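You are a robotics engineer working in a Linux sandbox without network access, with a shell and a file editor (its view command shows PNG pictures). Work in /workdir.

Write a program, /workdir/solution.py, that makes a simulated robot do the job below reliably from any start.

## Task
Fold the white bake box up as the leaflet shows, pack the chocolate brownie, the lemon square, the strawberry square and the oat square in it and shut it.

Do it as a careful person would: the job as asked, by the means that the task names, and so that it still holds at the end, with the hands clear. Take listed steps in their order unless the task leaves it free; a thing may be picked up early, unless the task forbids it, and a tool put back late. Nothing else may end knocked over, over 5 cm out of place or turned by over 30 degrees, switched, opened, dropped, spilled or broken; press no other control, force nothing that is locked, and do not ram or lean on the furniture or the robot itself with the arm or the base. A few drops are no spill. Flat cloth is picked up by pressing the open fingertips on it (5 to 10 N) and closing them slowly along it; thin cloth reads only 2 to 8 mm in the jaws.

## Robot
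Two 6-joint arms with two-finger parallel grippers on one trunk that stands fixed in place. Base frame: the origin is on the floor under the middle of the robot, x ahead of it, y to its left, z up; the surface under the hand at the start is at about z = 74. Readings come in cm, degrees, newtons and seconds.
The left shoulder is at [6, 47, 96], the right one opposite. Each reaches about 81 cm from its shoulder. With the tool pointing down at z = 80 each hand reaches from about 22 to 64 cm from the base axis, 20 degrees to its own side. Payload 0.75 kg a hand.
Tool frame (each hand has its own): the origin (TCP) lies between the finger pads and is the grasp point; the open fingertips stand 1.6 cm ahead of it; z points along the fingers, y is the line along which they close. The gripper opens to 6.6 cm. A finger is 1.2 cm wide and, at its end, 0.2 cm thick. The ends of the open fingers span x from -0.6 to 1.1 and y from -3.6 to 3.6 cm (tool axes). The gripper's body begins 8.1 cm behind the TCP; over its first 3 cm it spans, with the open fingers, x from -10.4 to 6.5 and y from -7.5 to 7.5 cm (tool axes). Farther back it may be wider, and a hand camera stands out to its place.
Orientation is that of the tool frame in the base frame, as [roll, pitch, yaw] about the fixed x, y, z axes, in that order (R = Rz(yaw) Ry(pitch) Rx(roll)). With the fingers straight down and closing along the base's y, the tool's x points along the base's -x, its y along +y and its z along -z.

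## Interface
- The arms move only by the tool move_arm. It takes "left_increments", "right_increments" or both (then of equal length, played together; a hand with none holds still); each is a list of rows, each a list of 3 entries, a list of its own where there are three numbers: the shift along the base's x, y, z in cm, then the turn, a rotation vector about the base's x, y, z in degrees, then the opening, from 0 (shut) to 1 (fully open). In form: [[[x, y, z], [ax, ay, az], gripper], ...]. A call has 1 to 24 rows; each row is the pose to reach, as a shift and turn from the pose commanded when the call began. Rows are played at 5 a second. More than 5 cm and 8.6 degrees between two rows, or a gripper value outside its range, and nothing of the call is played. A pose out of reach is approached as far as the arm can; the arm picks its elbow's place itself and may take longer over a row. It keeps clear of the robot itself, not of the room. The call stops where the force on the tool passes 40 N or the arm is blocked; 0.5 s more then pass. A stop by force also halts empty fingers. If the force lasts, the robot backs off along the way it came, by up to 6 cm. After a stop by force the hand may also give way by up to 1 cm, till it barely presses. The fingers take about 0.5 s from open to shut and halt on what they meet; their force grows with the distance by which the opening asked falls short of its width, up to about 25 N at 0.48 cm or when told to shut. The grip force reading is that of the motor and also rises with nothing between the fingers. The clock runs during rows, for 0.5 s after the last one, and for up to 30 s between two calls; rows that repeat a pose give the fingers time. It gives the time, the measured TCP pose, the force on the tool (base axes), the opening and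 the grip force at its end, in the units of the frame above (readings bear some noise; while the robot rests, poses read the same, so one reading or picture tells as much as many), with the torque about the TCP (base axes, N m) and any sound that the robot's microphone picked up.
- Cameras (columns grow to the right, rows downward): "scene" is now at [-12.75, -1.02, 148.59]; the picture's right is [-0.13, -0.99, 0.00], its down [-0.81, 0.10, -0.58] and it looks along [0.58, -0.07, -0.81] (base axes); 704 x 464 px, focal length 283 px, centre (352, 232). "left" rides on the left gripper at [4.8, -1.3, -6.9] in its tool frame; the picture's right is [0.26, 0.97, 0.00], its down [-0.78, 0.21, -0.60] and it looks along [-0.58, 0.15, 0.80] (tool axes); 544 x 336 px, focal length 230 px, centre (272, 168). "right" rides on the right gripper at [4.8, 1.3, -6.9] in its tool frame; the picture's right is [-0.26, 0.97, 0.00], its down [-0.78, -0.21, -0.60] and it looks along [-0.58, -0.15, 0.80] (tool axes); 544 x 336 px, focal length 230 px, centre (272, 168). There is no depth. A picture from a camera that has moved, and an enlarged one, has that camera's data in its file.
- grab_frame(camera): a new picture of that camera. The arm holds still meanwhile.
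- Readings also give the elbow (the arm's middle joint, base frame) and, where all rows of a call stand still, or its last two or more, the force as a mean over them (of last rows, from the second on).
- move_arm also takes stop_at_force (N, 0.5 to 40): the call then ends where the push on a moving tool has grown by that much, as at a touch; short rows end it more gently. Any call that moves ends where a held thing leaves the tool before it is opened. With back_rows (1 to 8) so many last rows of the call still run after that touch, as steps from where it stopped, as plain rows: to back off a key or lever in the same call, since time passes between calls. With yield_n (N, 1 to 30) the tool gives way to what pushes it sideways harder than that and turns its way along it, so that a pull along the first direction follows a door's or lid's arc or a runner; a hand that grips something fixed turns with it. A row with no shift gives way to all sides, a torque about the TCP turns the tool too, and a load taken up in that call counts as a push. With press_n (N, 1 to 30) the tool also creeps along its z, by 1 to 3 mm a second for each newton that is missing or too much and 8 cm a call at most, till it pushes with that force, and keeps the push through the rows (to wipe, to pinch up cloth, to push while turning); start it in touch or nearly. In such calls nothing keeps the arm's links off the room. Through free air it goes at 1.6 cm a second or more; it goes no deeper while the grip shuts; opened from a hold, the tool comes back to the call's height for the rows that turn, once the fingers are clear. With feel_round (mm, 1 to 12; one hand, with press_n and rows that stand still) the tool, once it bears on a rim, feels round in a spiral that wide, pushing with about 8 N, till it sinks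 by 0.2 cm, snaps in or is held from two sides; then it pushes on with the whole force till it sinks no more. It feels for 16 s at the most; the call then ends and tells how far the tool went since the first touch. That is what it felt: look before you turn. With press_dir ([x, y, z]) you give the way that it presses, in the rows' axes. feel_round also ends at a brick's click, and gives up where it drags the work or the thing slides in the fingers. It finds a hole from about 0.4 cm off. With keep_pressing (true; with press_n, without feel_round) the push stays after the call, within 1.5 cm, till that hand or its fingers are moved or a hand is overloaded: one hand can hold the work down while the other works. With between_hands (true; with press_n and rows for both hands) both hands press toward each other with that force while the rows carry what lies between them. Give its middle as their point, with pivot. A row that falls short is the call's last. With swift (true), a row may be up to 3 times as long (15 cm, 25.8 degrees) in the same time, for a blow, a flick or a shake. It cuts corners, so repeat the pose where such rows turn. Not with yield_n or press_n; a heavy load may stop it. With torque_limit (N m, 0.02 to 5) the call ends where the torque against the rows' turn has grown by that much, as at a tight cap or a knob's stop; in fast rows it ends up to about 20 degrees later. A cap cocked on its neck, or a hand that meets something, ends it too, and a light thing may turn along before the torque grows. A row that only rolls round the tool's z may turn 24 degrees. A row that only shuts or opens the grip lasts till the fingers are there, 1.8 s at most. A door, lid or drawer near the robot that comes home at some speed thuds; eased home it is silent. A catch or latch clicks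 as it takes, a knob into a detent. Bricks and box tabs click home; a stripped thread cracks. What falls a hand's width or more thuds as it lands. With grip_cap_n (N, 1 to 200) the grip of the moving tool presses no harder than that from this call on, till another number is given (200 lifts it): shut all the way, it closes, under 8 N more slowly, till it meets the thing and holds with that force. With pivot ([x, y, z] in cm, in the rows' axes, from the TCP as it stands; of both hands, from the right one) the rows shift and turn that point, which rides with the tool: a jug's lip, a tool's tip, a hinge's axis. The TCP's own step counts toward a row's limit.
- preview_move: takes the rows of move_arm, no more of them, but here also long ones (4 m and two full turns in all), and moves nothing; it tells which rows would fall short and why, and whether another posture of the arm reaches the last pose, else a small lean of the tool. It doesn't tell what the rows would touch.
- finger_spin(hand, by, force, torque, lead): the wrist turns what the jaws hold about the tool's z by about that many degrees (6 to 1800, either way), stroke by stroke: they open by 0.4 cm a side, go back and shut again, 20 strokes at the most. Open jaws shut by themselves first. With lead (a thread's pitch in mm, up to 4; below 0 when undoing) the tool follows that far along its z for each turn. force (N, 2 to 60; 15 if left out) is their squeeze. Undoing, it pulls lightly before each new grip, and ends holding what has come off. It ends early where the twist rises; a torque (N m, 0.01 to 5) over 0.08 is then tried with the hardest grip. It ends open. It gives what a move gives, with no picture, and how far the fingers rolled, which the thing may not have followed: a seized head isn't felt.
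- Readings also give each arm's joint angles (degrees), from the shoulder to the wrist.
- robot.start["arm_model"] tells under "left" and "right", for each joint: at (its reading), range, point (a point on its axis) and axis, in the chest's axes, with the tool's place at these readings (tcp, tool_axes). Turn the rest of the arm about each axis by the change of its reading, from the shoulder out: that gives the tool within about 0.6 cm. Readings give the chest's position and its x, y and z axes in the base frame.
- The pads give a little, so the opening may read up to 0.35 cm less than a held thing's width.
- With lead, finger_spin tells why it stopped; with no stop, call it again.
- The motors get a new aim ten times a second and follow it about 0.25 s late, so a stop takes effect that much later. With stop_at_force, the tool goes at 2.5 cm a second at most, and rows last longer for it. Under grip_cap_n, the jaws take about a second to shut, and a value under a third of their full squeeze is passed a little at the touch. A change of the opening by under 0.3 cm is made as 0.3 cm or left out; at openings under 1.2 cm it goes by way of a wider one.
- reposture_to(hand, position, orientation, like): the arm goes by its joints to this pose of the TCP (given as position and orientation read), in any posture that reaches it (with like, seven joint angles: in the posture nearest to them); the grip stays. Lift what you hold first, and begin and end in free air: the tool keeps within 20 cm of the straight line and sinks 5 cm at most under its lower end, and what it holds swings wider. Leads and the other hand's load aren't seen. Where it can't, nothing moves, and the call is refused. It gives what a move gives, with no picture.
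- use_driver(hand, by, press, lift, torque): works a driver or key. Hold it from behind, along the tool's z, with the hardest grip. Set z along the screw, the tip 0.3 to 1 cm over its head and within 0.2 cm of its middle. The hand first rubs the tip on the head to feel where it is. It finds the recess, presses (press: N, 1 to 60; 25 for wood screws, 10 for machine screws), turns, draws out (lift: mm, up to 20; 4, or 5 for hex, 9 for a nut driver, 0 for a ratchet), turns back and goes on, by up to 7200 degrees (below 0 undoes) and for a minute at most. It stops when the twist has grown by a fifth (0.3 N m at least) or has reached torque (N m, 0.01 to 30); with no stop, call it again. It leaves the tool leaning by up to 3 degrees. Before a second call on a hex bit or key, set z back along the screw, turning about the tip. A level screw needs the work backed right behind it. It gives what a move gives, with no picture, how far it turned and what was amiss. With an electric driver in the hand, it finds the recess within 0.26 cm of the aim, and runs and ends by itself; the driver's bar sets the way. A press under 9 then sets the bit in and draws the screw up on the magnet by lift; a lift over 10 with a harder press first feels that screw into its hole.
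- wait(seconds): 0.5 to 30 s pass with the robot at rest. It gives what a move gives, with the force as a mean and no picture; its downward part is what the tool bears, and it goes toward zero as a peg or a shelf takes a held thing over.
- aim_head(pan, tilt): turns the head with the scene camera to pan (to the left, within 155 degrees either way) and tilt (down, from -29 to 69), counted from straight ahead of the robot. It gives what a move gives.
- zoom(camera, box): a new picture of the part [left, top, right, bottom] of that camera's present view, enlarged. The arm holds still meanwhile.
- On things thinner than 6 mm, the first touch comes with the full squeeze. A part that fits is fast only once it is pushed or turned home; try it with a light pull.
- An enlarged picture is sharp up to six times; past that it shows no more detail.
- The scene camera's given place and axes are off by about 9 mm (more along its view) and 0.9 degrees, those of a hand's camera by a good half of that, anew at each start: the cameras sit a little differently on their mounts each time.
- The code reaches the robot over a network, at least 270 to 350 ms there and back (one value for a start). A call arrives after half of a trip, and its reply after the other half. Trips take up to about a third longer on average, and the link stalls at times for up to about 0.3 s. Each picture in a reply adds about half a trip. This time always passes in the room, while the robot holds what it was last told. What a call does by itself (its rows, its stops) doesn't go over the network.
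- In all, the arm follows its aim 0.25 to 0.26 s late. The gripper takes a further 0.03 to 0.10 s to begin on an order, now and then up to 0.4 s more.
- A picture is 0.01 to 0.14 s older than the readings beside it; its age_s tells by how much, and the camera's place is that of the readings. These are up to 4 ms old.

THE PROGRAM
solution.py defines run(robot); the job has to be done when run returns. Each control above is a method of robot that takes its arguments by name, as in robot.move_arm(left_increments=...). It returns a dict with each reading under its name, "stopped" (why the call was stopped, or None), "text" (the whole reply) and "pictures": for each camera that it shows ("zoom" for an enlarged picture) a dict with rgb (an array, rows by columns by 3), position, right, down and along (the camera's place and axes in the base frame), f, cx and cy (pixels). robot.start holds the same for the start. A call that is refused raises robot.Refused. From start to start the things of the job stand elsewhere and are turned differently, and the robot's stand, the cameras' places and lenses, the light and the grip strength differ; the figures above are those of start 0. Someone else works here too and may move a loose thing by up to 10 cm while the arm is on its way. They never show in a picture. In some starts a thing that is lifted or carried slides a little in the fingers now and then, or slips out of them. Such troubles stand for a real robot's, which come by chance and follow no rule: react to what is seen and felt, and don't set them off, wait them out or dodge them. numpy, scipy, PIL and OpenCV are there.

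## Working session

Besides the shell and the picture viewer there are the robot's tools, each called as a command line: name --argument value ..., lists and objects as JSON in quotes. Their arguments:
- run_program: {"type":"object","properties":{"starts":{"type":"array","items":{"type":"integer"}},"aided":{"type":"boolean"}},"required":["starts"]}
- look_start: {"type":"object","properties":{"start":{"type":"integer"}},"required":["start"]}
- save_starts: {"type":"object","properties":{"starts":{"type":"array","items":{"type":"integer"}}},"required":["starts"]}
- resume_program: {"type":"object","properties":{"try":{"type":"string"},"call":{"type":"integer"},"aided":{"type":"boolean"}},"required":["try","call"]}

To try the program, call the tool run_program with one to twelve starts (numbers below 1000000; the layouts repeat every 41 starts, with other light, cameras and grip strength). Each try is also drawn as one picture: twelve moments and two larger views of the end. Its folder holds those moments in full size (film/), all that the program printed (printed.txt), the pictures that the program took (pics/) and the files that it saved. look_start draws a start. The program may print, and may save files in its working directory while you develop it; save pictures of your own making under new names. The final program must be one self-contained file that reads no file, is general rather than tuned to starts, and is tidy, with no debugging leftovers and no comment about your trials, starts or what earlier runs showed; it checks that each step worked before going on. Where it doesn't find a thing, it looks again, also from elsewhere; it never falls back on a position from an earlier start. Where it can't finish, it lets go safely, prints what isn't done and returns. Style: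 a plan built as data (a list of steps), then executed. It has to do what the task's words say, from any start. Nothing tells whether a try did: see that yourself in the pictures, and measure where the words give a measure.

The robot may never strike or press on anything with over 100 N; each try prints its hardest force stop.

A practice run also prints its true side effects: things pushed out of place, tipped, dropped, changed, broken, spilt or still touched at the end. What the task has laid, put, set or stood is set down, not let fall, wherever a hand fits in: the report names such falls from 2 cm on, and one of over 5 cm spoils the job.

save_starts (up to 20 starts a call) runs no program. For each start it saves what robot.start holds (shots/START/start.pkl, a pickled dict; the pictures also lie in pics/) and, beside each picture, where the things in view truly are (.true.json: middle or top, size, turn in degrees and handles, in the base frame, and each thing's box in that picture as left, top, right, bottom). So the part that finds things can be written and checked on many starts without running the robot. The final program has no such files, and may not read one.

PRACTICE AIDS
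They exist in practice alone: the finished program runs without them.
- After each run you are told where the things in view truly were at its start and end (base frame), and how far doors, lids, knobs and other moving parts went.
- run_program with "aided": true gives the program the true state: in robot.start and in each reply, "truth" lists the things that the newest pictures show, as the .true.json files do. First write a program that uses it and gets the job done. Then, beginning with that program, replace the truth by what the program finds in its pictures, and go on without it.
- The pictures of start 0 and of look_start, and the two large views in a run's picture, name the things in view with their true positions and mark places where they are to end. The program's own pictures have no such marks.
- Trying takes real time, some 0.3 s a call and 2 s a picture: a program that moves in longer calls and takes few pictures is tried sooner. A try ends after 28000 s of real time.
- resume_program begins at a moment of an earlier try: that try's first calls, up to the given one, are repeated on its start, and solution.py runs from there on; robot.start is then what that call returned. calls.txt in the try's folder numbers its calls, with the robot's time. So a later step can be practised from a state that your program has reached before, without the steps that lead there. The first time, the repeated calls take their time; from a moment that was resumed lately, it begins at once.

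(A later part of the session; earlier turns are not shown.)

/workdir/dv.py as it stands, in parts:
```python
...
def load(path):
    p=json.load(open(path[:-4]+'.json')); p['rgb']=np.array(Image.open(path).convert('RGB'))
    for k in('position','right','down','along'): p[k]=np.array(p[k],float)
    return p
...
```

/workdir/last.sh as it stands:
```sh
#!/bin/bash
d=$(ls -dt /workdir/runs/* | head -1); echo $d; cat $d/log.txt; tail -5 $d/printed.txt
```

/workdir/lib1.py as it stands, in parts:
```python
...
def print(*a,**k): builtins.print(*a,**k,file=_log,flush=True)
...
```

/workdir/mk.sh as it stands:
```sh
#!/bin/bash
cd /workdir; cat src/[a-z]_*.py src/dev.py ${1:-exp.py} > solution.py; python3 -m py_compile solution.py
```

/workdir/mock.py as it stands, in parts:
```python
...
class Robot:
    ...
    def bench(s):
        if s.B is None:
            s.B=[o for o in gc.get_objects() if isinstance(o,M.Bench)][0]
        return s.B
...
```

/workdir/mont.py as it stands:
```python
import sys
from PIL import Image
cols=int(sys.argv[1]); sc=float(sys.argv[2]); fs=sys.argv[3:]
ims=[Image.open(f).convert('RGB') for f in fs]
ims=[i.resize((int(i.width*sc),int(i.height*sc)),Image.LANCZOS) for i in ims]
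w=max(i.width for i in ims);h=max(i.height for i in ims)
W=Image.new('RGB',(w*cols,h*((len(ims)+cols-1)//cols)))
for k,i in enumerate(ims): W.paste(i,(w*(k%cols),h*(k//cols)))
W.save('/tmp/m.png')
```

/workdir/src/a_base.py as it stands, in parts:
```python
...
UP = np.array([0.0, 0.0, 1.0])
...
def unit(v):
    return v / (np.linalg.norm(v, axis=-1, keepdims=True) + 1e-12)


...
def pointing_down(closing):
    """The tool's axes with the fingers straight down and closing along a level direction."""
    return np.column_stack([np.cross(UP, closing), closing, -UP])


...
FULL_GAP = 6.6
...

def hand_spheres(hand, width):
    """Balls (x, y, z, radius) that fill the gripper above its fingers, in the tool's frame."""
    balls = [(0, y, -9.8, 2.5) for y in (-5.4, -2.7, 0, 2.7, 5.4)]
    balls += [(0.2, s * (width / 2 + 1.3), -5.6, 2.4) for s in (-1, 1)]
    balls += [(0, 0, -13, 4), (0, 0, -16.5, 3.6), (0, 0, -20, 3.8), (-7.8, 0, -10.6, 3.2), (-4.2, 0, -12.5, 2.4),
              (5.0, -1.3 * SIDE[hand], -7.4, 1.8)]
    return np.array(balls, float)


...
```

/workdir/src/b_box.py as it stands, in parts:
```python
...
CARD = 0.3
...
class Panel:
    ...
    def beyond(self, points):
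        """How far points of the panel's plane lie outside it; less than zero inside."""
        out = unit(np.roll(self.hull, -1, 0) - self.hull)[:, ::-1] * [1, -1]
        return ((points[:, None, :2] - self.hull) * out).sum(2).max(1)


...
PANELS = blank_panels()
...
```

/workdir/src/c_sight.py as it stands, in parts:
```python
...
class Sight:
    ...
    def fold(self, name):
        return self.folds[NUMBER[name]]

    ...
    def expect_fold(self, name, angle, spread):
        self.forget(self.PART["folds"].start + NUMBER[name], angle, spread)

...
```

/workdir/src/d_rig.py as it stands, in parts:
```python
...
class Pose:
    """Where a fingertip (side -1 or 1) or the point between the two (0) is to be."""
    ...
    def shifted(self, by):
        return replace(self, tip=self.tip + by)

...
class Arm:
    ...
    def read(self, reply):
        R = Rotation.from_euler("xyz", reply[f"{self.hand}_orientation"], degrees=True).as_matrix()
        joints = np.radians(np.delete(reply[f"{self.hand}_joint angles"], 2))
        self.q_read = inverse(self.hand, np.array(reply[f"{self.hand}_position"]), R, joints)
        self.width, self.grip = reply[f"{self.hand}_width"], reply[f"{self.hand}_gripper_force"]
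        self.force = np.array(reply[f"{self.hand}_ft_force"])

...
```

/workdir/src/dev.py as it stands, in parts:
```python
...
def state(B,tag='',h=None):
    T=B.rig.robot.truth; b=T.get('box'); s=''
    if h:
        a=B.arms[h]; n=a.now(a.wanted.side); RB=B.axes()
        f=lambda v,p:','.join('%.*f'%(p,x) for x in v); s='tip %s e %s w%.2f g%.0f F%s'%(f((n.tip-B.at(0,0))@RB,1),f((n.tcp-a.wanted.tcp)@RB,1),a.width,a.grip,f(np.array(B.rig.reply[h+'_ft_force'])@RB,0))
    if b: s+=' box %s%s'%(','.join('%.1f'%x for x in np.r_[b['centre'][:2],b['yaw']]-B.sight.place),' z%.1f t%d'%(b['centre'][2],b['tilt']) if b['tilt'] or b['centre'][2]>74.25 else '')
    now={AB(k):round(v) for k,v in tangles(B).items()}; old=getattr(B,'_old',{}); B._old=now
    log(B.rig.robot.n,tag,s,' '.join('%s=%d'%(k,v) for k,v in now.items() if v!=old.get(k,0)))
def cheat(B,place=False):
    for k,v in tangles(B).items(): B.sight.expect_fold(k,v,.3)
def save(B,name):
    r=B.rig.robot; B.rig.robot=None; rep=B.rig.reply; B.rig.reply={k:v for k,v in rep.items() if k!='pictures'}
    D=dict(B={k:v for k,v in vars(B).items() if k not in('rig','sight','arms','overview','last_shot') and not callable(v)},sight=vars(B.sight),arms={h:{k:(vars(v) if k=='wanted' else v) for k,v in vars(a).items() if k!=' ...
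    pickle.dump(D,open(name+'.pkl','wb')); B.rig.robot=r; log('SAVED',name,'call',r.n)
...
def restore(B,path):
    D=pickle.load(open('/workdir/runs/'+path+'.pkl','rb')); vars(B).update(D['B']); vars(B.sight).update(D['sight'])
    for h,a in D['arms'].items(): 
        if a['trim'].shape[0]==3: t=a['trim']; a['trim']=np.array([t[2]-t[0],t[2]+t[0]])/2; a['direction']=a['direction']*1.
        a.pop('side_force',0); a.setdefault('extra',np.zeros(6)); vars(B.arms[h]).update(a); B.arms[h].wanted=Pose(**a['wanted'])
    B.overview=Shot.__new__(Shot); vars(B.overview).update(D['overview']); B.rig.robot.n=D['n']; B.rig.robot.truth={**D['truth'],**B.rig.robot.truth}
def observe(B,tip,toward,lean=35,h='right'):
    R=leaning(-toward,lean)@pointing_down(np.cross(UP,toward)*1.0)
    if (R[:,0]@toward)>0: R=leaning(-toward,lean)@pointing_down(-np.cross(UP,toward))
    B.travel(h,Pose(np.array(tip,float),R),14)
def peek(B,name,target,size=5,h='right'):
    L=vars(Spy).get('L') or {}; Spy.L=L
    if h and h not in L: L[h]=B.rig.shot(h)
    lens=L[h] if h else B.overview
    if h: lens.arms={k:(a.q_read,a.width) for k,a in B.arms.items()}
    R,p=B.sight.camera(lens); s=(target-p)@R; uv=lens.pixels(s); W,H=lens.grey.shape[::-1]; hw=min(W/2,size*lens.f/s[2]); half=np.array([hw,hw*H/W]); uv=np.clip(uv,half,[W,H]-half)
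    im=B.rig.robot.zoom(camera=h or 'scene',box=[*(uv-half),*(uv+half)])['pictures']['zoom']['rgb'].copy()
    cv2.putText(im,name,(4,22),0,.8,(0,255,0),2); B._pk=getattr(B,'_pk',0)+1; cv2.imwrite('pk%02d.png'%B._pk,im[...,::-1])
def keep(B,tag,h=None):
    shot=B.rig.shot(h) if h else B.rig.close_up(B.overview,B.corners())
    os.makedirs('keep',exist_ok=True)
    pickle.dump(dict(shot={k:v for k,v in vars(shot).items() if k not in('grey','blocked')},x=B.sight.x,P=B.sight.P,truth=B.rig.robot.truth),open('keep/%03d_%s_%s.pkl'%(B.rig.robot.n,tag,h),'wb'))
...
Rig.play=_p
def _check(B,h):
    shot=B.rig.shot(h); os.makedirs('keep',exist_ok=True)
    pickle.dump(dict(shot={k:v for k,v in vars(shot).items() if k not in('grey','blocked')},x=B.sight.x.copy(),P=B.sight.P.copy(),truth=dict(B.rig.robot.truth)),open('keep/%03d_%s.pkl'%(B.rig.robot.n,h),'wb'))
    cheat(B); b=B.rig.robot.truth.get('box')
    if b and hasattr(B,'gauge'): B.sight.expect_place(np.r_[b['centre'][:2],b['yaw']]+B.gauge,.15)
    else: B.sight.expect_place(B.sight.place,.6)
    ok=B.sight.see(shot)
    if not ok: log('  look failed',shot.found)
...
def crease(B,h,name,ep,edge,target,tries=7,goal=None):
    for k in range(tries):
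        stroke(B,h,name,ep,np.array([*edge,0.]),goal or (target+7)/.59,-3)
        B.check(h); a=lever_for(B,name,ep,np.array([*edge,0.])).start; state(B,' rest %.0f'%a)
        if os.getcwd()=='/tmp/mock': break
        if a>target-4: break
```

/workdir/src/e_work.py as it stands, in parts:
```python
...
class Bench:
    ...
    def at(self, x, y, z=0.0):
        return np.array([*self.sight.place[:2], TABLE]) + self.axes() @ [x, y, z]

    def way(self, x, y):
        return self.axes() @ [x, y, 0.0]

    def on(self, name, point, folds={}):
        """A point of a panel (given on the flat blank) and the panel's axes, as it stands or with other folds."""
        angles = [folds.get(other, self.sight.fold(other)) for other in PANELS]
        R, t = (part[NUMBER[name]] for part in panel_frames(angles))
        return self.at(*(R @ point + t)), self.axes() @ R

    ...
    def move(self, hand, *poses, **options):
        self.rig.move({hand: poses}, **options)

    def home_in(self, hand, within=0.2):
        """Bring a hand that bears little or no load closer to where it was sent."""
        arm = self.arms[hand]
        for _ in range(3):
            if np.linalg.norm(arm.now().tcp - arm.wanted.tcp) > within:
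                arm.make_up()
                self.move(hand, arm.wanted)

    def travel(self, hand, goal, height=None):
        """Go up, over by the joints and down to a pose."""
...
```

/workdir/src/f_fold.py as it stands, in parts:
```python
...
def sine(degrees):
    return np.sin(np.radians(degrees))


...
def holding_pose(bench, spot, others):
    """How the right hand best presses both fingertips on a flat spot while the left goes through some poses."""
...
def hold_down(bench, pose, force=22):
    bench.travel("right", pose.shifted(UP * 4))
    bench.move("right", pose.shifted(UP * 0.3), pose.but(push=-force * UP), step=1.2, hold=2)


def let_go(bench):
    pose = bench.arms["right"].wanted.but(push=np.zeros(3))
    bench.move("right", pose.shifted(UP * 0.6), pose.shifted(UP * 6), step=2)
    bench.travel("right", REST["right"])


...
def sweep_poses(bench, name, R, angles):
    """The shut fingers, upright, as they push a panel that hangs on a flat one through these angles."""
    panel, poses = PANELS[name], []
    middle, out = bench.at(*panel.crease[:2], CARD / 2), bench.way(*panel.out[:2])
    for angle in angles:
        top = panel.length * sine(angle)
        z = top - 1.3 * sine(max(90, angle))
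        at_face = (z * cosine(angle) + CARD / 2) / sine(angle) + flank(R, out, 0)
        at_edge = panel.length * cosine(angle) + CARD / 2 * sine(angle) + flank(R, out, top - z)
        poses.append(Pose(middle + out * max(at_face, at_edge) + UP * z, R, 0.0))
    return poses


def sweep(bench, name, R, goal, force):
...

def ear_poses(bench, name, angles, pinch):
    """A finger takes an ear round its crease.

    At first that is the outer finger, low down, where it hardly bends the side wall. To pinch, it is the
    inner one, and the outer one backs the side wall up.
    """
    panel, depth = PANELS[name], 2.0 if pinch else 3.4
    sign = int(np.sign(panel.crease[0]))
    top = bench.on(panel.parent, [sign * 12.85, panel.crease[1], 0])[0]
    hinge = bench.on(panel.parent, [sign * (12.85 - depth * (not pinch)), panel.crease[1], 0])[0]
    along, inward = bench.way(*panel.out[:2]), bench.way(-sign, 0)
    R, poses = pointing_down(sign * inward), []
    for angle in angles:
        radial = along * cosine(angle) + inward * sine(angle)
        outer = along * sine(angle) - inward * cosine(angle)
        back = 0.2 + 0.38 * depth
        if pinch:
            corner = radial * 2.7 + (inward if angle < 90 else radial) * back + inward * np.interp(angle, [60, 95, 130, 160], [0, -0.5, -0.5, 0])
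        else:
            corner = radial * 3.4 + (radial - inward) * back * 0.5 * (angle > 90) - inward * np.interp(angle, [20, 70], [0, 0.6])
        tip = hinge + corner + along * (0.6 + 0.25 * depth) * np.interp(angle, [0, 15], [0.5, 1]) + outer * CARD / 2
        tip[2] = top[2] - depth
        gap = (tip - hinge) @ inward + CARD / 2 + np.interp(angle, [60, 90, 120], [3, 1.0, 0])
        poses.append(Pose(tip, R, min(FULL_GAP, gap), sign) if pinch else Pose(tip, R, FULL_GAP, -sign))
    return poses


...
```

```bash
cd /workdir; python3 mont.py 2 0.8 runs/002_start1/pics/00[4-9]_zoom.png; python3 -c "
import json;d=json.load(open('shots/4/pics/000_scene.true.json'));print(d.keys())
for t in d['things']: print({k:v for k,v in t.items() if k not in ('box',)})" | cut -c1-330 | head -30
```

```text
dict_keys(['time_s', 'things'])
{'name': 'white bake box', 'centre': [34.0, 7.1, 74.1], 'size': [16.3, 17.3, 0.3], 'yaw': -34.0, 'tilt': 0, 'foot_top_z': [74.0, 74.3]}
{'name': 'chocolate brownie', 'centre': [54.0, -15.1, 76.2], 'size': [5.0, 5.0, 2.0], 'yaw': -172.0, 'tilt': 0, 'foot_top_z': [75.2, 77.2]}
{'name': 'white bake box inside', 'top': [34.1, 7.2, 74.3], 'size': [13.6, 13.6], 'yaw': -34.0}
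{'name': 'lemon square', 'centre': [55.6, -23.2, 76.2], 'size': [5.0, 5.0, 2.0], 'yaw': -179.0, 'tilt': 0, 'foot_top_z': [75.2, 77.2]}
{'name': 'strawberry square', 'centre': [55.6, -31.4, 76.2], 'size': [5.0, 5.0, 2.0], 'yaw': -173.0, 'tilt': 0, 'foot_top_z': [75.2, 77.2]}
{'name': 'oat square', 'centre': [57.1, -39.5, 76.2], 'size': [5.0, 5.0, 2.0], 'yaw': -177.0, 'tilt': 0, 'foot_top_z': [75.2, 77.2]}
{'name': 'slate board', 'centre': [55.6, -27.3, 74.6], 'size': [11.0, 33.0, 1.2], 'yaw': -175.0, 'tilt': 0, 'foot_top_z': [74.0, 75.2]}
{'name': 'white bake box front wall', 'centre': [27.7, -2.1, 74.1], 'moves': 'turns', 'axis': [-0.82, 0.57, 0.0], 'pivot': [29.1, -0.1, 74.1], 'now': -0.0, 'shut_open': [90.0, 0.0]}
{'name': 'white bake box wall top', 'centre': [26.1, -4.4, 74.1], 'moves': 'turns', 'axis': [-0.82, 0.57, 0.0], 'pivot': [26.4, -4.1, 74.1], 'now': -0.0, 'shut_open': [90.0, 0.0]}
{'name': 'white bake box left side', 'centre': [25.3, 13.1, 74.1], 'moves': 'turns', 'axis': [0.57, 0.82, 0.0], 'pivot': [27.3, 11.7, 74.1], 'now': 0.0, 'shut_open': [90.0, 0.0]}
{'name': 'white bake box right front ear', 'centre': [36.4, -8.2, 74.1], 'handles': [[34.8, -9.8, 74.1]], 'moves': 'turns', 'axis': [-0.82, 0.57, 0.0], 'pivot': [38.1, -5.8, 74.1], 'now': -0.0, 'shut_open': [90.0, 0.0]}
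{'name': 'white bake box inner wall', 'centre': [24.6, -6.7, 74.1], 'handles': [[23.7, -8.0, 74.1]], 'moves': 'turns', 'axis': [-0.82, 0.57, 0.0], 'pivot': [26.0, -4.7, 74.1], 'now': 0.0, 'shut_open': [90.0, 0.0]}
{'name': 'white bake box right side', 'centre': [42.8, 1.1, 74.1], 'moves': 'turns', 'axis': [-0.57, -0.82, 0.0], 'pivot': [40.7, 2.5, 74.1], 'now': 0.0, 'shut_open': [90.0, 0.0]}
{'name': 'white bake box back wall', 'centre': [40.3, 16.2, 74.1], 'moves': 'turns', 'axis': [0.82, -0.57, 0.0], 'pivot': [38.9, 14.2, 74.1], 'now': -0.0, 'shut_open': [90.0, 0.0]}
{'name': 'white bake box left back ear', 'centre': [31.6, 22.2, 74.1], 'handles': [[33.6, 23.4, 74.1]], 'moves': 'turns', 'axis': [0.82, -0.57, 0.0], 'pivot': [29.9, 20.0, 74.1], 'now': 0.0, 'shut_open': [90.0, 0.0]}
{'name': 'white bake box right back ear', 'centre': [49.0, 10.2, 74.1], 'handles': [[49.9, 12.2, 74.1]], 'moves': 'turns', 'axis': [0.82, -0.57, 0.0], 'pivot': [47.5, 7.9, 74.1], 'now': 0.0, 'shut_open': [90.0, 0.0]}
```

View /tmp/m.png

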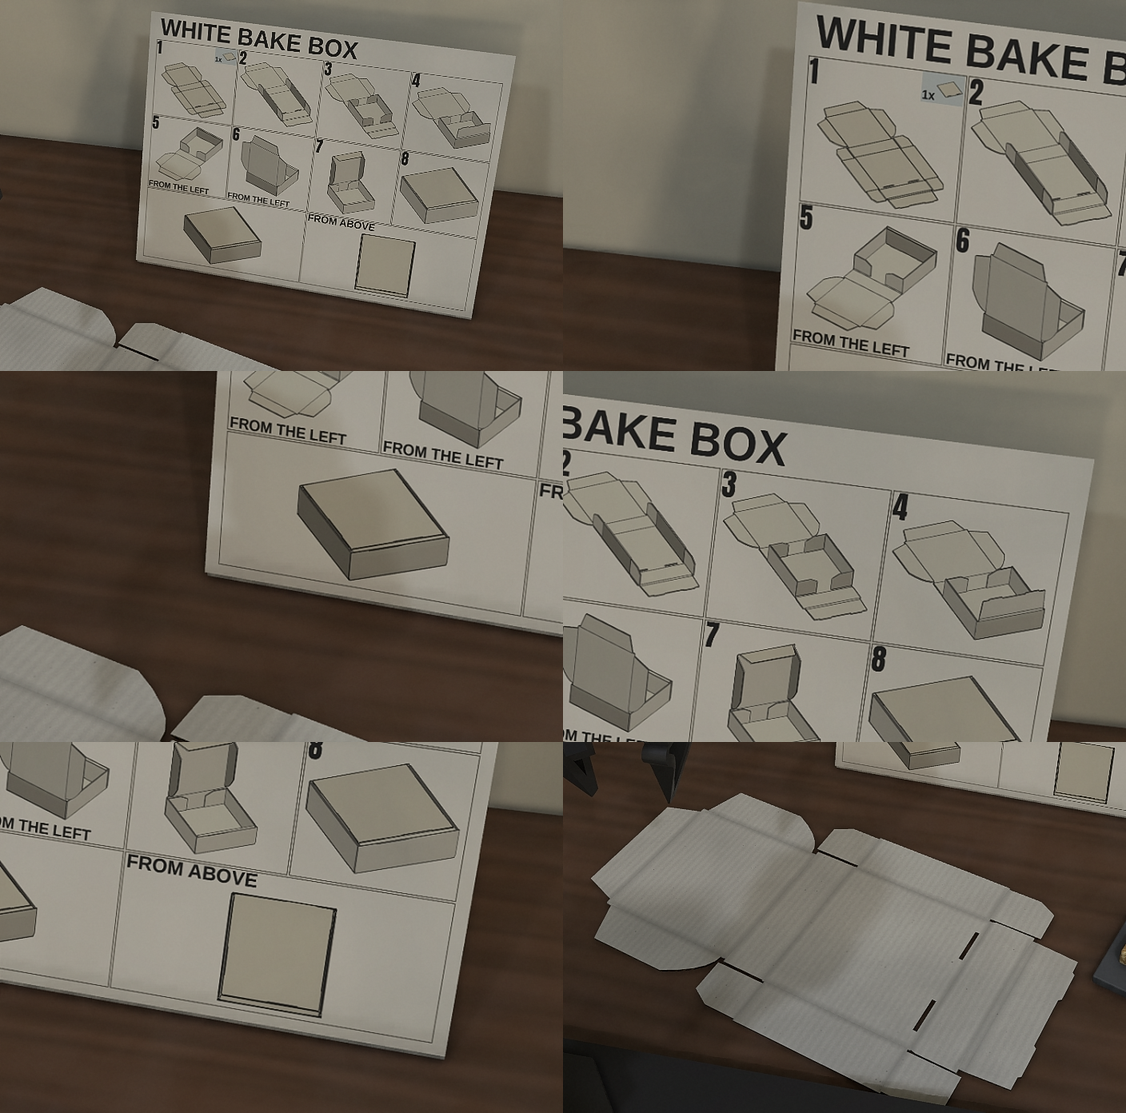

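```bash
cd /workdir
python3 - <<'E'
import re
s=open('src/f_fold.py').read()
i=s.index('def ear_poses')
s=s[:i]+'''def touching(bench, name, spot, folds, R, side):
    """A finger (or both, shut: side 0) as it bears on a panel's outer face, its tip over a spot of the panel."""
    point, axes = bench.on(name, [*spot, 0], folds)
    local = finger_edges(side) @ R.T @ axes
    over = PANELS[name].beyond(local + [*spot, 0]) <= 0
    return Pose(point - axes[:, 2] * (local[over, 2].max() + CARD / 2), R, FULL_GAP * abs(side), side)


def ear_poses(bench, name, angles, pinch):
    """A finger takes an ear round its crease.

    At first that is the outer finger, low down, where it hardly bends the side wall. To pinch, it is the
    inner one, and the outer one backs the side wall up.
    """
    panel = PANELS[name]
    sign, wall = int(np.sign(panel.crease[0])), min(bench.sight.fold(panel.parent), 84)
    inward, poses = bench.way(-sign, 0), []
    for angle in angles:
        radius = np.interp(angle, [0, 90], [3.8, 3.2 if pinch else 2.4])
        spot = (sign * (10.4 if pinch else 9.4), panel.crease[1] + panel.out[1] * radius)
        folds = {name: angle, panel.parent: wall}
        pose = touching(bench, name, spot, folds, pointing_down(sign * inward), sign if pinch else -sign)
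        if pinch:
            behind = bench.on(panel.parent, [sign * 13, panel.crease[1], -CARD / 2], folds)[0]
            pose.gap = min(FULL_GAP, (pose.tip - behind) @ inward + np.interp(angle, [70, 95, 115], [1.5, 0.6, 0]))
        poses.append(pose)
    return poses


def fold_ear(bench, name, goal):
    start = bench.sight.fold(name)
    pinch = start > 35
    goal = goal if pinch else 105
    poses = ear_poses(bench, name, np.linspace(start, goal, 11), pinch)
    before = poses[0].shifted(-1.3 * bench.on(name, PANELS[name].crease)[1][:, 2] * [1, 1, 0])
    bench.travel("left", before.shifted(UP * 5))
    bench.move("left", before, step=1.5, hold=2)
    bench.home_in("left", 0.3)
    bench.move("left", *poses[:6], jaw=0.6, hold=0, grip_cap_n=15)
    state(bench, f' ear', "left")
    bench.move("left", *poses[6:], jaw=0.6, hold=2, grip_cap_n=15)
    state(bench, f' ear', "left")
    back = ear_poses(bench, name, np.linspace(goal, 0.59 * goal - 22, 5), pinch)
    bench.move("left", *back, back[-1].shifted(UP * 5), jaw=0.8)
'''
s=s.replace("z = top - 1.3 * sine(max(90, angle))","z = top - 1.1 * sine(max(90, angle))")
open('src/f_fold.py','w').write(s)
s=open('src/a_base.py').read()
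s=s.replace('''def hand_spheres(''','''def finger_edges(side):
    """Points along the four edges of a finger (or of both, shut: side 0), from its tip, in the tool's axes."""
    return np.array([(x * (0.6 + 0.25 * h), y * (0.2 + 0.38 * h) * (y * side >= 0), -h)
                     for h in np.arange(0, 5.5, 0.1) for x in (-1, 1) for y in (-1, 1)])


def hand_spheres(''')
open('src/a_base.py','w').write(s)
E
cat > exp.py <<'E'
EARS=['left back ear','right back ear','left front ear','right front ear']
MOCK=os.getcwd()=='/tmp/mock'
def main(B):
    restore(B,'054_start4/levered'); h='left'
    R=pointing_down(B.way(-1,0))
    for n in ('left side','right side'): B.sight.expect_fold(n,82,.1)
    others=[p for n in EARS[2:] for p in ear_poses(B,n,[0,45,90,110],False)+ear_poses(B,n,[55,90],True)]+sweep_poses(B,'right side',R,[60,160])
    cheat(B)
    hp=holding_pose(B,B.at(0,-16.3),others)
    hold_down(B,hp); state(B,'hold','right')
    for n in ('right side','left side'):
        if MOCK: B.sight.expect_fold(n,40,.1)
        for goal in (162,168,172):
            sweep(B,n,R,goal,15+(goal-162)*.8); B.check(h); state(B,'rest','right')
            if MOCK: B.sight.expect_fold(n,84,.1)
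            if B.sight.fold(n)>81: break
    keep(B,'sides'); save(B,'held')
    for n in EARS:
        for k in range(4):
            fold_ear(B,n,174 if 'back' in n else 158); B.check(h); state(B,'rest '+n)
            if MOCK: B.sight.expect_fold(n,55+35*k,.1)
            if B.sight.fold(n)>(86 if 'back' in n else 76): break
    keep(B,'ears')
    let_go(B); B.check(h); state(B,'free'); peek(B,'ears',B.at(0,0,2),18,None)
    save(B,'ears')
E
./mk.sh; python3 mock.py 4 2>&1 | tail -1; cut -c1-130 /tmp/mock/log.txt | grep -v "look failed" | head -40
```

```text
mock ok; limit rows 56 [(198, 'left', array([ 64.,  71.,  33.,  -1.,  75., 122.]))] [198, 199, 201, 203, 204, 205, 206, 207, 208, 209, 210]
holder 0.9695996383729291 [-0.    0.67 -0.74] [-0.    0.74  0.67]
147 hold tip -0.0,-16.3,0.7 e -0.0,0.0,-0.0 w6.60 g0 F0,0,0 box -4.6,-18.2,-34.4 ls=0 rs=0
151  sweep tip 8.3,0.0,3.9 e -0.0,0.0,-0.0 w0.00 g0 F0,0,0 box -4.6,-18.2,-34.4 
152  sweep tip 5.3,-0.0,1.3 e -0.0,-0.0,0.0 w0.00 g0 F0,0,0 box -4.6,-18.2,-34.4 
154 rest tip 3.2,3.6,-1.5 e -0.0,-1.0,-2.1 w6.60 g0 F0,0,0 box 0.5,0.2,0.0 
157  sweep tip -8.6,-0.0,3.9 e -0.0,0.0,0.0 w0.00 g0 F0,0,0 box 0.5,0.2,0.0 
158  sweep tip -5.6,0.0,1.3 e 0.0,0.0,0.0 w0.00 g0 F0,0,0 box 0.5,0.2,0.0 
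160 rest tip 3.2,3.6,-1.5 e -0.0,-1.0,-2.1 w6.60 g0 F0,0,0 box 0.5,0.2,0.0 
SAVED held call 161
164  ear tip -6.8,11.4,1.5 e 0.0,0.0,-0.0 w6.60 g0 F0,0,0 box 0.5,0.2,0.0 
165  ear tip -5.5,9.5,1.7 e -0.0,-0.0,0.0 w6.60 g0 F0,0,0 box 0.5,0.2,0.0 
167 rest left back ear  box 0.5,0.2,0.0 
170  ear tip -10.4,7.7,3.4 e 0.0,0.0,0.0 w2.62 g0 F0,0,0 box 0.5,0.2,0.0 
171  ear tip -10.4,5.2,0.7 e 0.0,0.0,0.0 w2.60 g0 F0,0,0 box 0.5,0.2,0.0 
173 rest left back ear  box 0.5,0.2,0.0 
176  ear tip 9.4,13.8,-0.2 e 0.0,0.0,-0.0 w6.60 g0 F0,0,0 box 0.5,0.2,0.0 
177  ear tip 9.4,8.5,2.7 e 0.0,0.0,0.0 w6.60 g0 F0,0,0 box 0.5,0.2,0.0 
179 rest right back ear  box 0.5,0.2,0.0 
182  ear tip 10.4,7.7,3.4 e 0.0,0.0,0.0 w2.61 g0 F0,0,0 box 0.5,0.2,0.0 
183  ear tip 10.4,5.2,0.7 e 0.0,-0.0,0.0 w2.60 g0 F0,0,0 box 0.5,0.2,0.0 
185 rest right back ear  box 0.5,0.2,0.0 
188  ear tip -9.4,-13.9,-0.3 e -0.0,0.0,0.0 w6.60 g0 F0,0,0 box 0.5,0.2,0.0 
189  ear tip -9.4,-8.5,2.7 e 0.0,0.0,0.0 w6.60 g0 F0,0,0 box 0.5,0.2,0.0 
191 rest left front ear  box 0.5,0.2,0.0 
194  ear tip -10.4,-8.2,3.4 e -0.0,-0.0,-0.0 w2.85 g0 F0,0,0 box 0.5,0.2,0.0 
195  ear tip -10.4,-5.6,1.7 e -0.0,0.0,0.0 w2.60 g0 F0,0,0 box 0.5,0.2,0.0 
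197 rest left front ear  box 0.5,0.2,0.0 
200  ear tip 9.4,-13.9,-0.3 e 0.0,-0.0,0.0 w6.60 g0 F0,0,0 box 0.5,0.2,0.0 
201  ear tip 9.4,-8.5,2.7 e 0.0,-0.0,0.0 w6.60 g0 F0,0,0 box 0.5,0.2,0.0 
203 rest right front ear  box 0.5,0.2,0.0 
209  ear tip 8.5,-7.3,3.3 e -1.9,0.8,-0.1 w2.86 g0 F0,0,0 box 0.5,0.2,0.0 
210  ear tip 9.6,-5.2,1.7 e -0.8,0.3,-0.0 w2.60 g0 F0,0,0 box 0.5,0.2,0.0 
212 rest right front ear  box 0.5,0.2,0.0 
217 free  box 0.5,0.2,0.0 
SAVED ears call 218
```

```bash
cd /workdir; python3 - <<'E'
s=open('src/dev.py').read()
s=s.replace("def _check(B,h):\n","MOCK=os.getcwd()=='/tmp/mock'\ndef _check(B,h):\n    if MOCK: return\n")
s=s.replace("def cheat(B,place=False):\n","def cheat(B,place=False):\n    if MOCK: return\n")
open('src/dev.py','w').write(s)
E
./mk.sh; python3 mock.py 4 2>&1 | tail -1; cut -c1-70 /tmp/mock/log.txt | grep "ear tip"
```

```text
mock ok; limit rows 0 [] []
162  ear tip -6.8,11.4,1.5 e 0.0,-0.0,0.0 w6.60 g0 F0,0,0 box -4.6,-18
163  ear tip -5.5,9.5,1.7 e 0.0,-0.0,0.0 w6.60 g0 F0,0,0 box -4.6,-18.
167  ear tip -5.0,8.1,2.7 e -0.0,0.0,-0.0 w3.79 g0 F0,0,0 box -4.6,-18
168  ear tip -7.8,5.2,2.4 e -0.0,0.0,-0.0 w0.96 g0 F0,0,0 box -4.6,-18
172  ear tip 6.8,11.4,1.5 e -0.0,0.0,-0.0 w6.60 g0 F0,0,0 box -4.6,-18
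173  ear tip 5.5,9.5,1.7 e -0.0,0.0,-0.0 w6.60 g0 F0,0,0 box -4.6,-18.
177  ear tip 5.0,8.1,2.7 e 0.0,0.0,0.0 w3.79 g0 F0,0,0 box -4.6,-18.2,
178  ear tip 7.8,5.2,2.4 e -0.0,0.0,0.0 w0.96 g0 F0,0,0 box -4.6,-18.2
182  ear tip -6.8,-11.4,1.5 e 0.0,-0.0,0.0 w6.60 g0 F0,0,0 box -4.6,-1
183  ear tip -5.5,-9.5,1.7 e -0.0,0.0,-0.0 w6.60 g0 F0,0,0 box -4.6,-1
187  ear tip -5.0,-8.7,2.7 e -0.0,0.0,-0.0 w4.07 g0 F0,0,0 box -4.6,-1
188  ear tip -6.8,-5.6,2.5 e -0.0,0.0,0.0 w1.96 g0 F0,0,0 box -4.6,-18
192  ear tip 6.8,-11.4,1.5 e -0.0,0.0,-0.0 w6.60 g0 F0,0,0 box -4.6,-1
193  ear tip 5.5,-9.5,1.7 e -0.0,-0.0,0.0 w6.60 g0 F0,0,0 box -4.6,-18
197  ear tip 5.0,-8.7,2.7 e 0.0,0.0,-0.0 w4.07 g0 F0,0,0 box -4.6,-18.
198  ear tip 6.8,-5.6,2.5 e 0.0,0.0,0.0 w1.96 g0 F0,0,0 box -4.6,-18.2
```

resume_program --try "054_start4" --call 144 --aided true

```text
start 4: the program ran to its end; ended at 552 s after 89 calls; force stops 0; side effects: none; picture: runs/055_start4/film.png
truly, at the start (base frame, cm): white bake box middle [34.0, 7.1, 74.1], turned -34.0 degrees; chocolate brownie middle [54.0, -15.1, 76.2], turned -172.0 degrees; white bake box inside top [34.1, 7.2, 74.3], turned -34.0 degrees; lemon square middle [55.6, -23.2, 76.2], turned -179.0 degrees; strawberry square middle [55.6, -31.4, 76.2], turned -173.0 degrees; oat square middle [57.1, -39.5, 76.2], turned -177.0 degrees; slate board middle [55.6, -27.3, 74.6], turned -175.0 degrees; white bake box front wall middle [27.7, -2.1, 74.1], turned to -0.0 degrees (shut 90.0, open 0.0); white bake box wall top middle [26.1, -4.4, 74.1], turned to -0.0 degrees (shut 90.0, open 0.0); white bake box left side middle [25.3, 13.1, 74.1], turned to 0.0 degrees (shut 90.0, open 0.0); white bake box right front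 ear middle [36.4, -8.2, 74.1], turned to -0.0 degrees (shut 90.0, open 0.0); white bake box inner wall middle [24.6, -6.7, 74.1], turned to 0.0 degrees (shut 90.0, open 0.0); white bake box right side middle [42.8, 1.1, 74.1], turned to 0.0 degrees (shut 90.0, open 0.0); white bake box back wall middle [40.3, 16.2, 74.1], turned to -0.0 degrees (shut 90.0, open 0.0); white bake box left back ear middle [31.6, 22.2, 74.1], turned to 0.0 degrees (shut 90.0, open 0.0); white bake box right back ear middle [49.0, 10.2, 74.1], turned to 0.0 degrees (shut 90.0, open 0.0)
truly, at the end (base frame, cm): white bake box middle [39.1, 25.5, 74.2], turned 1.0 degrees; chocolate brownie middle [54.0, -15.1, 76.2], turned -172.0 degrees; white bake box inside top [39.1, 25.6, 74.3], turned 1.0 degrees; lemon square middle [55.6, -23.2, 76.2], turned -179.0 degrees; strawberry square middle [55.6, -31.4, 76.2], turned -173.0 degrees; oat square middle [57.1, -39.5, 76.2], turned -177.0 degrees; white bake box right front ear middle [45.2, 16.8, 77.3], turned to 82.4 degrees (shut 90.0, open 0.0); white bake box front wall middle [39.2, 14.3, 74.2], turned to 0.0 degrees (shut 90.0, open 0.0); white bake box wall top middle [39.3, 11.5, 74.2], turned to -0.1 degrees (shut 90.0, open 0.0); white bake box right side middle [47.9, 25.6, 76.5], turned to 75.2 degrees (shut 90.0, open 0.0); white bake box inner wall middle [39.3, 8.8, 74.1], turned to 0.1 degrees (shut 90.0, open 0.0); white bake box left front ear middle [33.5, 16.7, 77.0], turned to 82.8 degrees (shut 90.0, open 0.0); white bake box right back ear middle [45.1, 33.8, 77.2], turned to 92.3 degrees (shut 90.0, open 0.0); white bake box left side middle [30.5, 25.3, 76.6], turned to 80.8 degrees (shut 90.0, open 0.0); white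 bake box left back ear middle [33.1, 33.6, 77.0], turned to 92.6 degrees (shut 90.0, open 0.0); box leaflet middle [69.8, 28.5, 87.3], turned -92.0 degrees
truly, parts that move: white bake box front wall turns from 90 (shut) to 0 (open) degrees: -0 at the start, -1.5 to 0.8 on the way, 0 at the end; white bake box wall top turns from 90 (shut) to 0 (open) degrees: -0 at the start, -0.2 to 0.3 on the way, -0.1 at the end; white bake box left side turns from 90 (shut) to 0 (open) degrees: 0 at the start, 0 to 148.4 on the way, 80.8 at the end; white bake box right front ear turns from 90 (shut) to 0 (open) degrees: -0 at the start, -8.9 to 154.6 on the way, 82.4 at the end; white bake box inner wall turns from 90 (shut) to 0 (open) degrees: 0 at the start, 0 to 0.8 on the way, 0.1 at the end; white bake box right side turns from 90 (shut) to 0 (open) degrees: 0 at the start, 0 to 141.3 on the way, 75.2 at the end; white bake box back wall turns from 90 (shut) to 0 (open) degrees: -0 at the start, -2.3 to 0.3 on the way, -0 at the end; white bake box left back ear turns from 90 (shut) to 0 (open) degrees: 0 at the start, -25.2 to 172 on the way, 92.6 at the end
```

```bash
cd /workdir; ./last.sh | cut -c1-150 | grep -v "look failed" | head -50
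```

```text
/workdir/runs/055_start4
holder 0.9695996383729291 [-0.    0.67 -0.74] [-0.    0.74  0.67]
147 hold tip -0.1,-16.4,0.6 e -0.1,-0.1,-0.1 w6.60 g0 F-0,-2,18 box 0.5,0.1,-0.4 
151  sweep tip 8.7,0.3,4.1 e 0.4,0.3,0.2 w0.00 g0 F9,-2,-3 box 0.4,0.1,0.6 rs=91 bw=-1
152  sweep tip 6.0,0.1,2.1 e 0.7,0.1,0.8 w0.00 g0 F9,-1,11 box 0.4,0.1,0.6 rfe=-6 rs=140 bw=0 rbe=-6
154 rest tip -0.1,-16.5,0.6 e -0.1,-0.1,-0.1 w6.60 g0 F-0,-2,17 box 0.5,0.2,0.0 rfe=-1 rs=76 rbe=0
157  sweep tip 6.9,0.2,3.5 e 0.4,0.2,0.2 w0.00 g0 F8,-3,-1 box 0.5,0.2,0.0 rs=115
158  sweep tip 6.2,-0.1,1.9 e 0.8,-0.1,1.0 w0.00 g0 F9,-2,16 box 0.5,0.2,0.0 rfe=-9 rs=141 rbe=-9
160 rest tip -0.2,-16.5,0.6 e -0.1,-0.1,-0.1 w6.60 g0 F-1,-2,17 box 0.5,0.2,0.0 rfe=-1 rs=81 rbe=-1
163  sweep tip -8.6,0.0,4.4 e -0.2,0.0,0.5 w0.00 g0 F-6,5,11 box 0.8,0.2,-1.0 ls=86
164  sweep tip -5.2,-0.1,2.2 e 0.1,-0.1,0.9 w0.00 g0 F-11,4,22 box 0.8,0.2,-1.0 ls=144 lbe=-13 lfe=-13
166 rest tip -0.1,-16.5,0.6 e -0.1,-0.1,-0.1 w6.60 g0 F-3,-5,19 box 0.5,0.2,0.1 ls=78 lbe=-5 lfe=-5
169  sweep tip -6.5,0.0,3.5 e -0.1,0.0,0.2 w0.00 g0 F-4,2,4 box 0.5,0.2,0.1 ls=120
170  sweep tip -5.1,-0.1,2.1 e 0.3,-0.0,1.2 w0.00 g0 F-10,7,31 box 0.5,0.2,0.1 ls=148 lbe=-25 lfe=-25
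172 rest tip -0.3,-16.5,0.6 e -0.1,-0.1,-0.1 w6.60 g0 F-3,-5,19 box 0.4,0.2,-0.1 ls=85 lbe=-12 lfe=-12
SAVED held call 173
176  ear tip -7.2,11.7,1.7 e -0.1,0.1,0.1 w6.56 g1 F-5,3,1 box 0.4,0.2,-0.1 lbe=24
177  ear tip -5.9,10.4,1.7 e -0.3,0.8,-0.1 w6.60 g2 F-8,10,4 box 0.5,0.1,-0.1 z74.2 t1 ls=93 bw=-2 lbe=69 lid=2
179 rest left back ear  box 0.5,0.1,0.5 ls=85 bw=0 lbe=35 lid=0
182  ear tip -6.4,11.0,1.6 e -0.1,0.1,0.0 w6.56 g0 F-3,3,-0 box 0.5,0.1,0.5 ls=86 lbe=55
183  ear tip -5.7,9.8,1.7 e -0.1,0.3,-0.0 w6.56 g0 F-4,3,1 box 0.5,0.1,0.5 ls=89 bw=-1 lbe=88
185 rest left back ear  box 0.5,0.1,0.5 ls=85 bw=0 lbe=46
188  ear tip -5.1,8.6,2.8 e -0.1,0.2,0.1 w3.92 g0 F-3,3,2 box 0.5,0.1,0.5 ls=86 lbe=104
189  ear tip -7.7,5.2,2.6 e 0.2,0.0,0.2 w0.88 g1 F2,-1,-2 box 0.5,0.1,0.5 lbe=172
191 rest left back ear  box 0.5,0.0,0.4 ls=80 lbe=93
194  ear tip 7.4,11.7,1.9 e 0.4,0.2,0.3 w6.60 g1 F5,1,-2 box 0.5,0.0,0.4 bw=-1 rbe=20
195  ear tip 5.9,9.7,2.0 e 0.3,0.2,0.2 w6.60 g0 F6,1,-3 box 0.5,0.0,0.4 z74.3 t1 fw=1 rs=91 rbe=86
197 rest right back ear  box 0.4,0.1,0.2 fw=0 bw=0 rbe=43
200  ear tip 5.2,8.8,2.9 e 0.2,0.2,0.1 w3.96 g0 F-3,2,-1 box 0.4,0.1,0.2 rs=82 rbe=102
201  ear tip 7.8,5.6,2.5 e -0.0,0.3,0.0 w0.96 g2 F-6,3,1 box 0.4,0.1,0.2 rs=81 rbe=172
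203 rest right back ear  box 0.4,0.1,0.3 rs=76 rbe=92
206  ear tip -7.5,-11.8,1.5 e -0.2,-0.1,-0.0 w6.56 g1 F-4,3,1 box 0.4,0.1,0.3 ls=90 lfe=19
207  ear tip -5.8,-10.0,2.1 e -0.1,-0.5,0.3 w6.60 g1 F1,-7,-2 box 0.4,0.1,0.3 fw=-2 ls=92 iw=1 lfe=84
209 rest left front ear  box 0.5,0.1,0.3 fw=0 ls=86 iw=0 lfe=43
212  ear tip -4.9,-9.3,3.0 e 0.0,-0.3,0.3 w4.28 g0 F2,-5,-2 box 0.5,0.1,0.3 ls=87 lfe=93
213  ear tip -6.7,-5.8,2.9 e 0.1,-0.2,0.3 w1.92 g1 F3,-3,-1 box 0.5,0.2,0.3 ls=84 lfe=153
215 rest left front ear  box 0.5,0.2,0.4 ls=81 lfe=83
218  ear tip 7.6,-11.8,1.8 e 0.3,-0.1,0.1 w6.60 g1 F6,-5,-3 box 0.5,0.2,0.4 rfe=15 rs=90
219  ear tip 5.9,-9.8,2.3 e 0.1,-0.4,0.3 w6.60 g1 F5,-6,-2 box 0.5,0.2,0.4 fw=-1 rfe=87 iw=1 rs=92
221 rest right front ear  box 0.5,0.2,0.4 fw=0 rfe=45 iw=0 rs=82
224  ear tip 5.3,-9.2,3.0 e 0.1,-0.2,0.2 w4.36 g0 F4,-4,-2 box 0.5,0.2,0.4 rfe=97 rs=83
225  ear tip 7.1,-5.7,2.8 e 0.2,-0.2,0.2 w2.08 g0 F-2,0,2 box 0.5,0.2,0.4 rfe=155 rs=78
227 rest right front ear  box 0.5,0.0,0.2 rfe=82 rs=75
232 free  box 0.5,-0.0,0.3 
SAVED ears call 233
```

```bash
cd /workdir; cp exp.py old/exp_ears2.py; cat old/exp_roll1.py; tail -22 runs/048_start8/solution.py | grep -A20 "def main"; cut -c1-140 runs/047_start8/log.txt | grep -E "rest|pinch|to " | head -22;  cut -c1-140 runs/048_start8/log.txt | grep -E "rest|pinch|to |rolled" | head -22
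```

```text
def inner_point(B,fw,wt,total,r):
    p,R=B.on('inner wall',np.array([0,-14.25-r,-CARD/2]),{'front wall':fw,'wall top':wt,'inner wall':total-fw-wt})
    return p
def main(B):
    restore(B,'048_start8/front'); h='left'; arm=B.arms[h]
    inward=B.way(0,1)
    side=max((-1,1),key=lambda s:slack(h,Pose(B.at(0,-7,3),pointing_down(s*inward),side=s))); R=pointing_down(side*inward)
    fw,wt=B.sight.fold('front wall'),B.sight.fold('wall top'); tot=fw+wt+B.sight.fold('inner wall')
    def P(fw,wt,tot,r=3.8,gap=FULL_GAP): return Pose(inner_point(B,fw,wt,tot,r)-inward*0.2*(tot<180),R,gap,side)
    log('side',side,hands_apart({'left':P(fw,wt,tot),'right':B.arms['right'].wanted}))
    def pk(t): state(B,t,h); peek(B,t,B.at(4,-8,3),7)
    B.travel(h,P(fw,wt,tot).shifted(UP*3)); B.check(h)
    B.move(h,P(fw,wt,tot).shifted(UP*.5),hold=2); B.home_in(h); pk('start')
    B.move(h,P(fw,wt,tot),P(60,8,155),step=.5); state(B,'155',h)
    B.move(h,P(73,9,178),step=.5); pk('178')
    B.move(h,P(86,10,200),step=.5); state(B,'200',h)
    B.move(h,P(90,12,215),step=.5); pk('215')
    wall=B.at(0,-8.8)
    def Q(wt,tot,r=3.8,extra=0.):
        p=P(90,wt,tot,r); return p.but(gap=(p.tip-wall)@inward+extra)
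    B.move(h,Q(12,215),jaw=.5,grip_cap_n=15,hold=2); state(B,'backed',h)
    B.move(h,Q(15,228),Q(20,240),jaw=.3,step=.5,hold=2); pk('240')
    B.move(h,Q(30,255),jaw=.3,step=.5,hold=2); state(B,'255',h)
    last=Q(55,270).but(gap=0,width=1.0)
    B.move(h,last,hold=4); pk('squeezed')
    B.move(h,last.shifted(-UP*.5).but(push=-15*UP),hold=3); pk('pressed')
    B.move(h,last.but(gap=2.2,width=None,side=0,tip=last.tip-inward*.5),hold=2); state(B,'open',h)
    B.move(h,arm.wanted.shifted(UP*7)); pk('free')
    save(B,'rolled')
def main(B):
    restore(B,'047_start8/inner'); h='left'
    crease(B,h,'front wall','wall top',(0,-14.25),48,4,100)
    observe(B,B.at(12,-20,7),unit(B.way(-.75,.65)),30)
    peek(B,'front',B.at(0,-9,3),9); peek(B,'front',B.at(0,-8,2),14,None); keep(B,'front')
    save(B,'front')
248 wt pinch -0 d0.8 r42 tip -0.0,-12.9,0.2 e 0.0,-0.1,-0.1 w6.09 g13 F2,0,20 box 0.6,-0.2,0.2 
250  to 47 w5.92 tip 0.1,-13.1,0.3 e 0.1,-0.3,-0.3 w5.42 g8 F3,-6,23 box 0.6,-0.2,0.2 wt=17 iw=35
252  rest 14  box 0.7,-0.1,0.3 wt=4 iw=13
256 wt pinch 14 d0.9 r42 tip -0.0,-12.7,0.2 e 0.0,0.0,-0.1 w5.95 g13 F0,-0,22 box 0.6,-0.1,0.3 
258  to 63 w5.71 tip 0.0,-12.9,0.4 e 0.1,-0.0,-0.3 w5.00 g7 F3,-5,21 box 0.6,-0.1,0.3 wt=12 iw=58
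260  rest 27  box 0.6,-0.1,0.3 wt=5 iw=26
264 wt pinch 27 d1.6 r42 tip -0.0,-12.1,0.2 e -0.0,0.3,-0.1 w5.63 g5 F2,-0,22 box 0.6,-0.2,0.2 wt=7 iw=33
266  to 81 w5.36 tip 0.0,-12.1,0.3 e 0.0,0.2,-0.4 w4.41 g0 F1,-1,21 box 0.6,-0.2,0.2 wt=17 iw=76
268  rest 38  box 0.6,-0.1,0.2 wt=6 iw=37
272 wt pinch 38 d2.0 r42 tip 0.0,-11.6,0.2 e 0.0,0.3,-0.2 w5.42 g3 F-1,2,20 box 0.6,-0.2,0.2 wt=7 iw=44
275  to 143 w1.39 tip -0.0,-12.0,0.3 e -0.0,-0.4,-0.1 w1.36 g0 F1,-6,18 box 0.6,-0.2,0.2 wt=14 iw=134
277  rest 68  box 0.6,-0.0,-0.0 wt=6 iw=70
281 wt pinch 68 d4.3 r42 tip -0.1,-9.3,0.2 e 0.0,-0.0,-0.1 w6.30 g0 F2,-2,19 box 0.6,-0.2,0.1 
284  to 164 w1.56 tip -0.1,-9.7,0.3 e -0.1,-0.4,-0.2 w1.29 g0 F2,-6,20 box 0.6,-0.2,0.1 wt=13 iw=154
286  rest 81  box 0.6,-0.0,0.0 wt=6 iw=83
292 fw pinch 0 d0.5 r42 tip -0.0,-8.3,0.2 e 0.0,-0.2,-0.1 w6.16 g13 F3,-3,25 box 0.5,-0.3,0.2 iw=86
294  to 46 w5.95 tip 0.1,-8.5,0.3 e 0.1,-0.3,-0.2 w5.71 g6 F-0,-4,26 box 0.5,-0.2,0.2 fw=46 wt=9 iw=92
296  rest 19  box 0.5,-0.2,0.2 fw=18 wt=6 iw=83
300 fw pinch 19 d0.8 r42 tip -0.1,-7.9,0.2 e 0.0,0.1,-0.1 w5.84 g13 F2,0,25 box 0.6,-0.0,0.0 
302  to 67 w5.71 tip 0.0,-8.3,0.4 e 0.1,-0.2,-0.3 w5.11 g7 F2,-4,21 box 0.6,-0.0,0.0 fw=62
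304  rest 26  box 0.6,-0.0,0.0 fw=26 wt=5
308 fw pinch 26 d1.2 r42 tip -0.0,-7.5,0.2 e 0.0,0.2,-0.1 w5.63 g4 F2,2,24 box 0.6,-0.0,0.0 fw=31
310  to 76 w5.61 tip 0.0,-7.6,0.3 e 0.0,0.1,-0.4 w4.76 g0 F-0,-2,20 box 0.6,-0.0,0.0 fw=79 lfe=88
312  rest 39  box 0.5,-0.1,0.2 fw=38 lfe=86
316 fw pinch 39 d1.6 r42 tip -0.0,-7.1,0.2 e -0.0,0.3,-0.1 w5.35 g3 F0,2,23 box 0.6,-0.1,0.0 fw=43 lbe=86
318  rolled tip 0.1,-7.2,0.4 e 0.0,-0.1,-0.1 w4.38 g0 F-2,-1,20 box 0.6,-0.1,0.0 fw=91 lfe=92 iw=81 rfe=94 rs=78
319  to 100 w4.27 tip 0.1,-7.2,0.4 e 0.0,-0.2,-0.1 w4.17 g3 F1,-2,20 box 0.6,-0.1,0.0 fw=92 wt=7 lfe=108 iw=79 rfe=101
321  rest 49  box 0.5,-0.1,0.2 fw=48 wt=6 lfe=86 rfe=87
```

```bash
cd /workdir; cat > exp.py <<'E'
def main(B):
    restore(B,'055_start4/ears'); h='left'
    crease(B,h,'wall top','inner wall',(0,-18.9),76,7,154)
    save(B,'inner')
    crease(B,h,'front wall','wall top',(0,-14.25),48,6,97)
    observe(B,B.at(12,-20,7),unit(B.way(-.75,.65)),30)
    peek(B,'front',B.at(0,-9,3),9); keep(B,'front')
    save(B,'front')
E
./mk.sh; python3 mock.py 4 2>&1 | tail -1
```

```text
mock ok; limit rows 4 [(258, 'right', array([ 41.,  72.,  12.,  31.,  96., -96.]))] [258]
```

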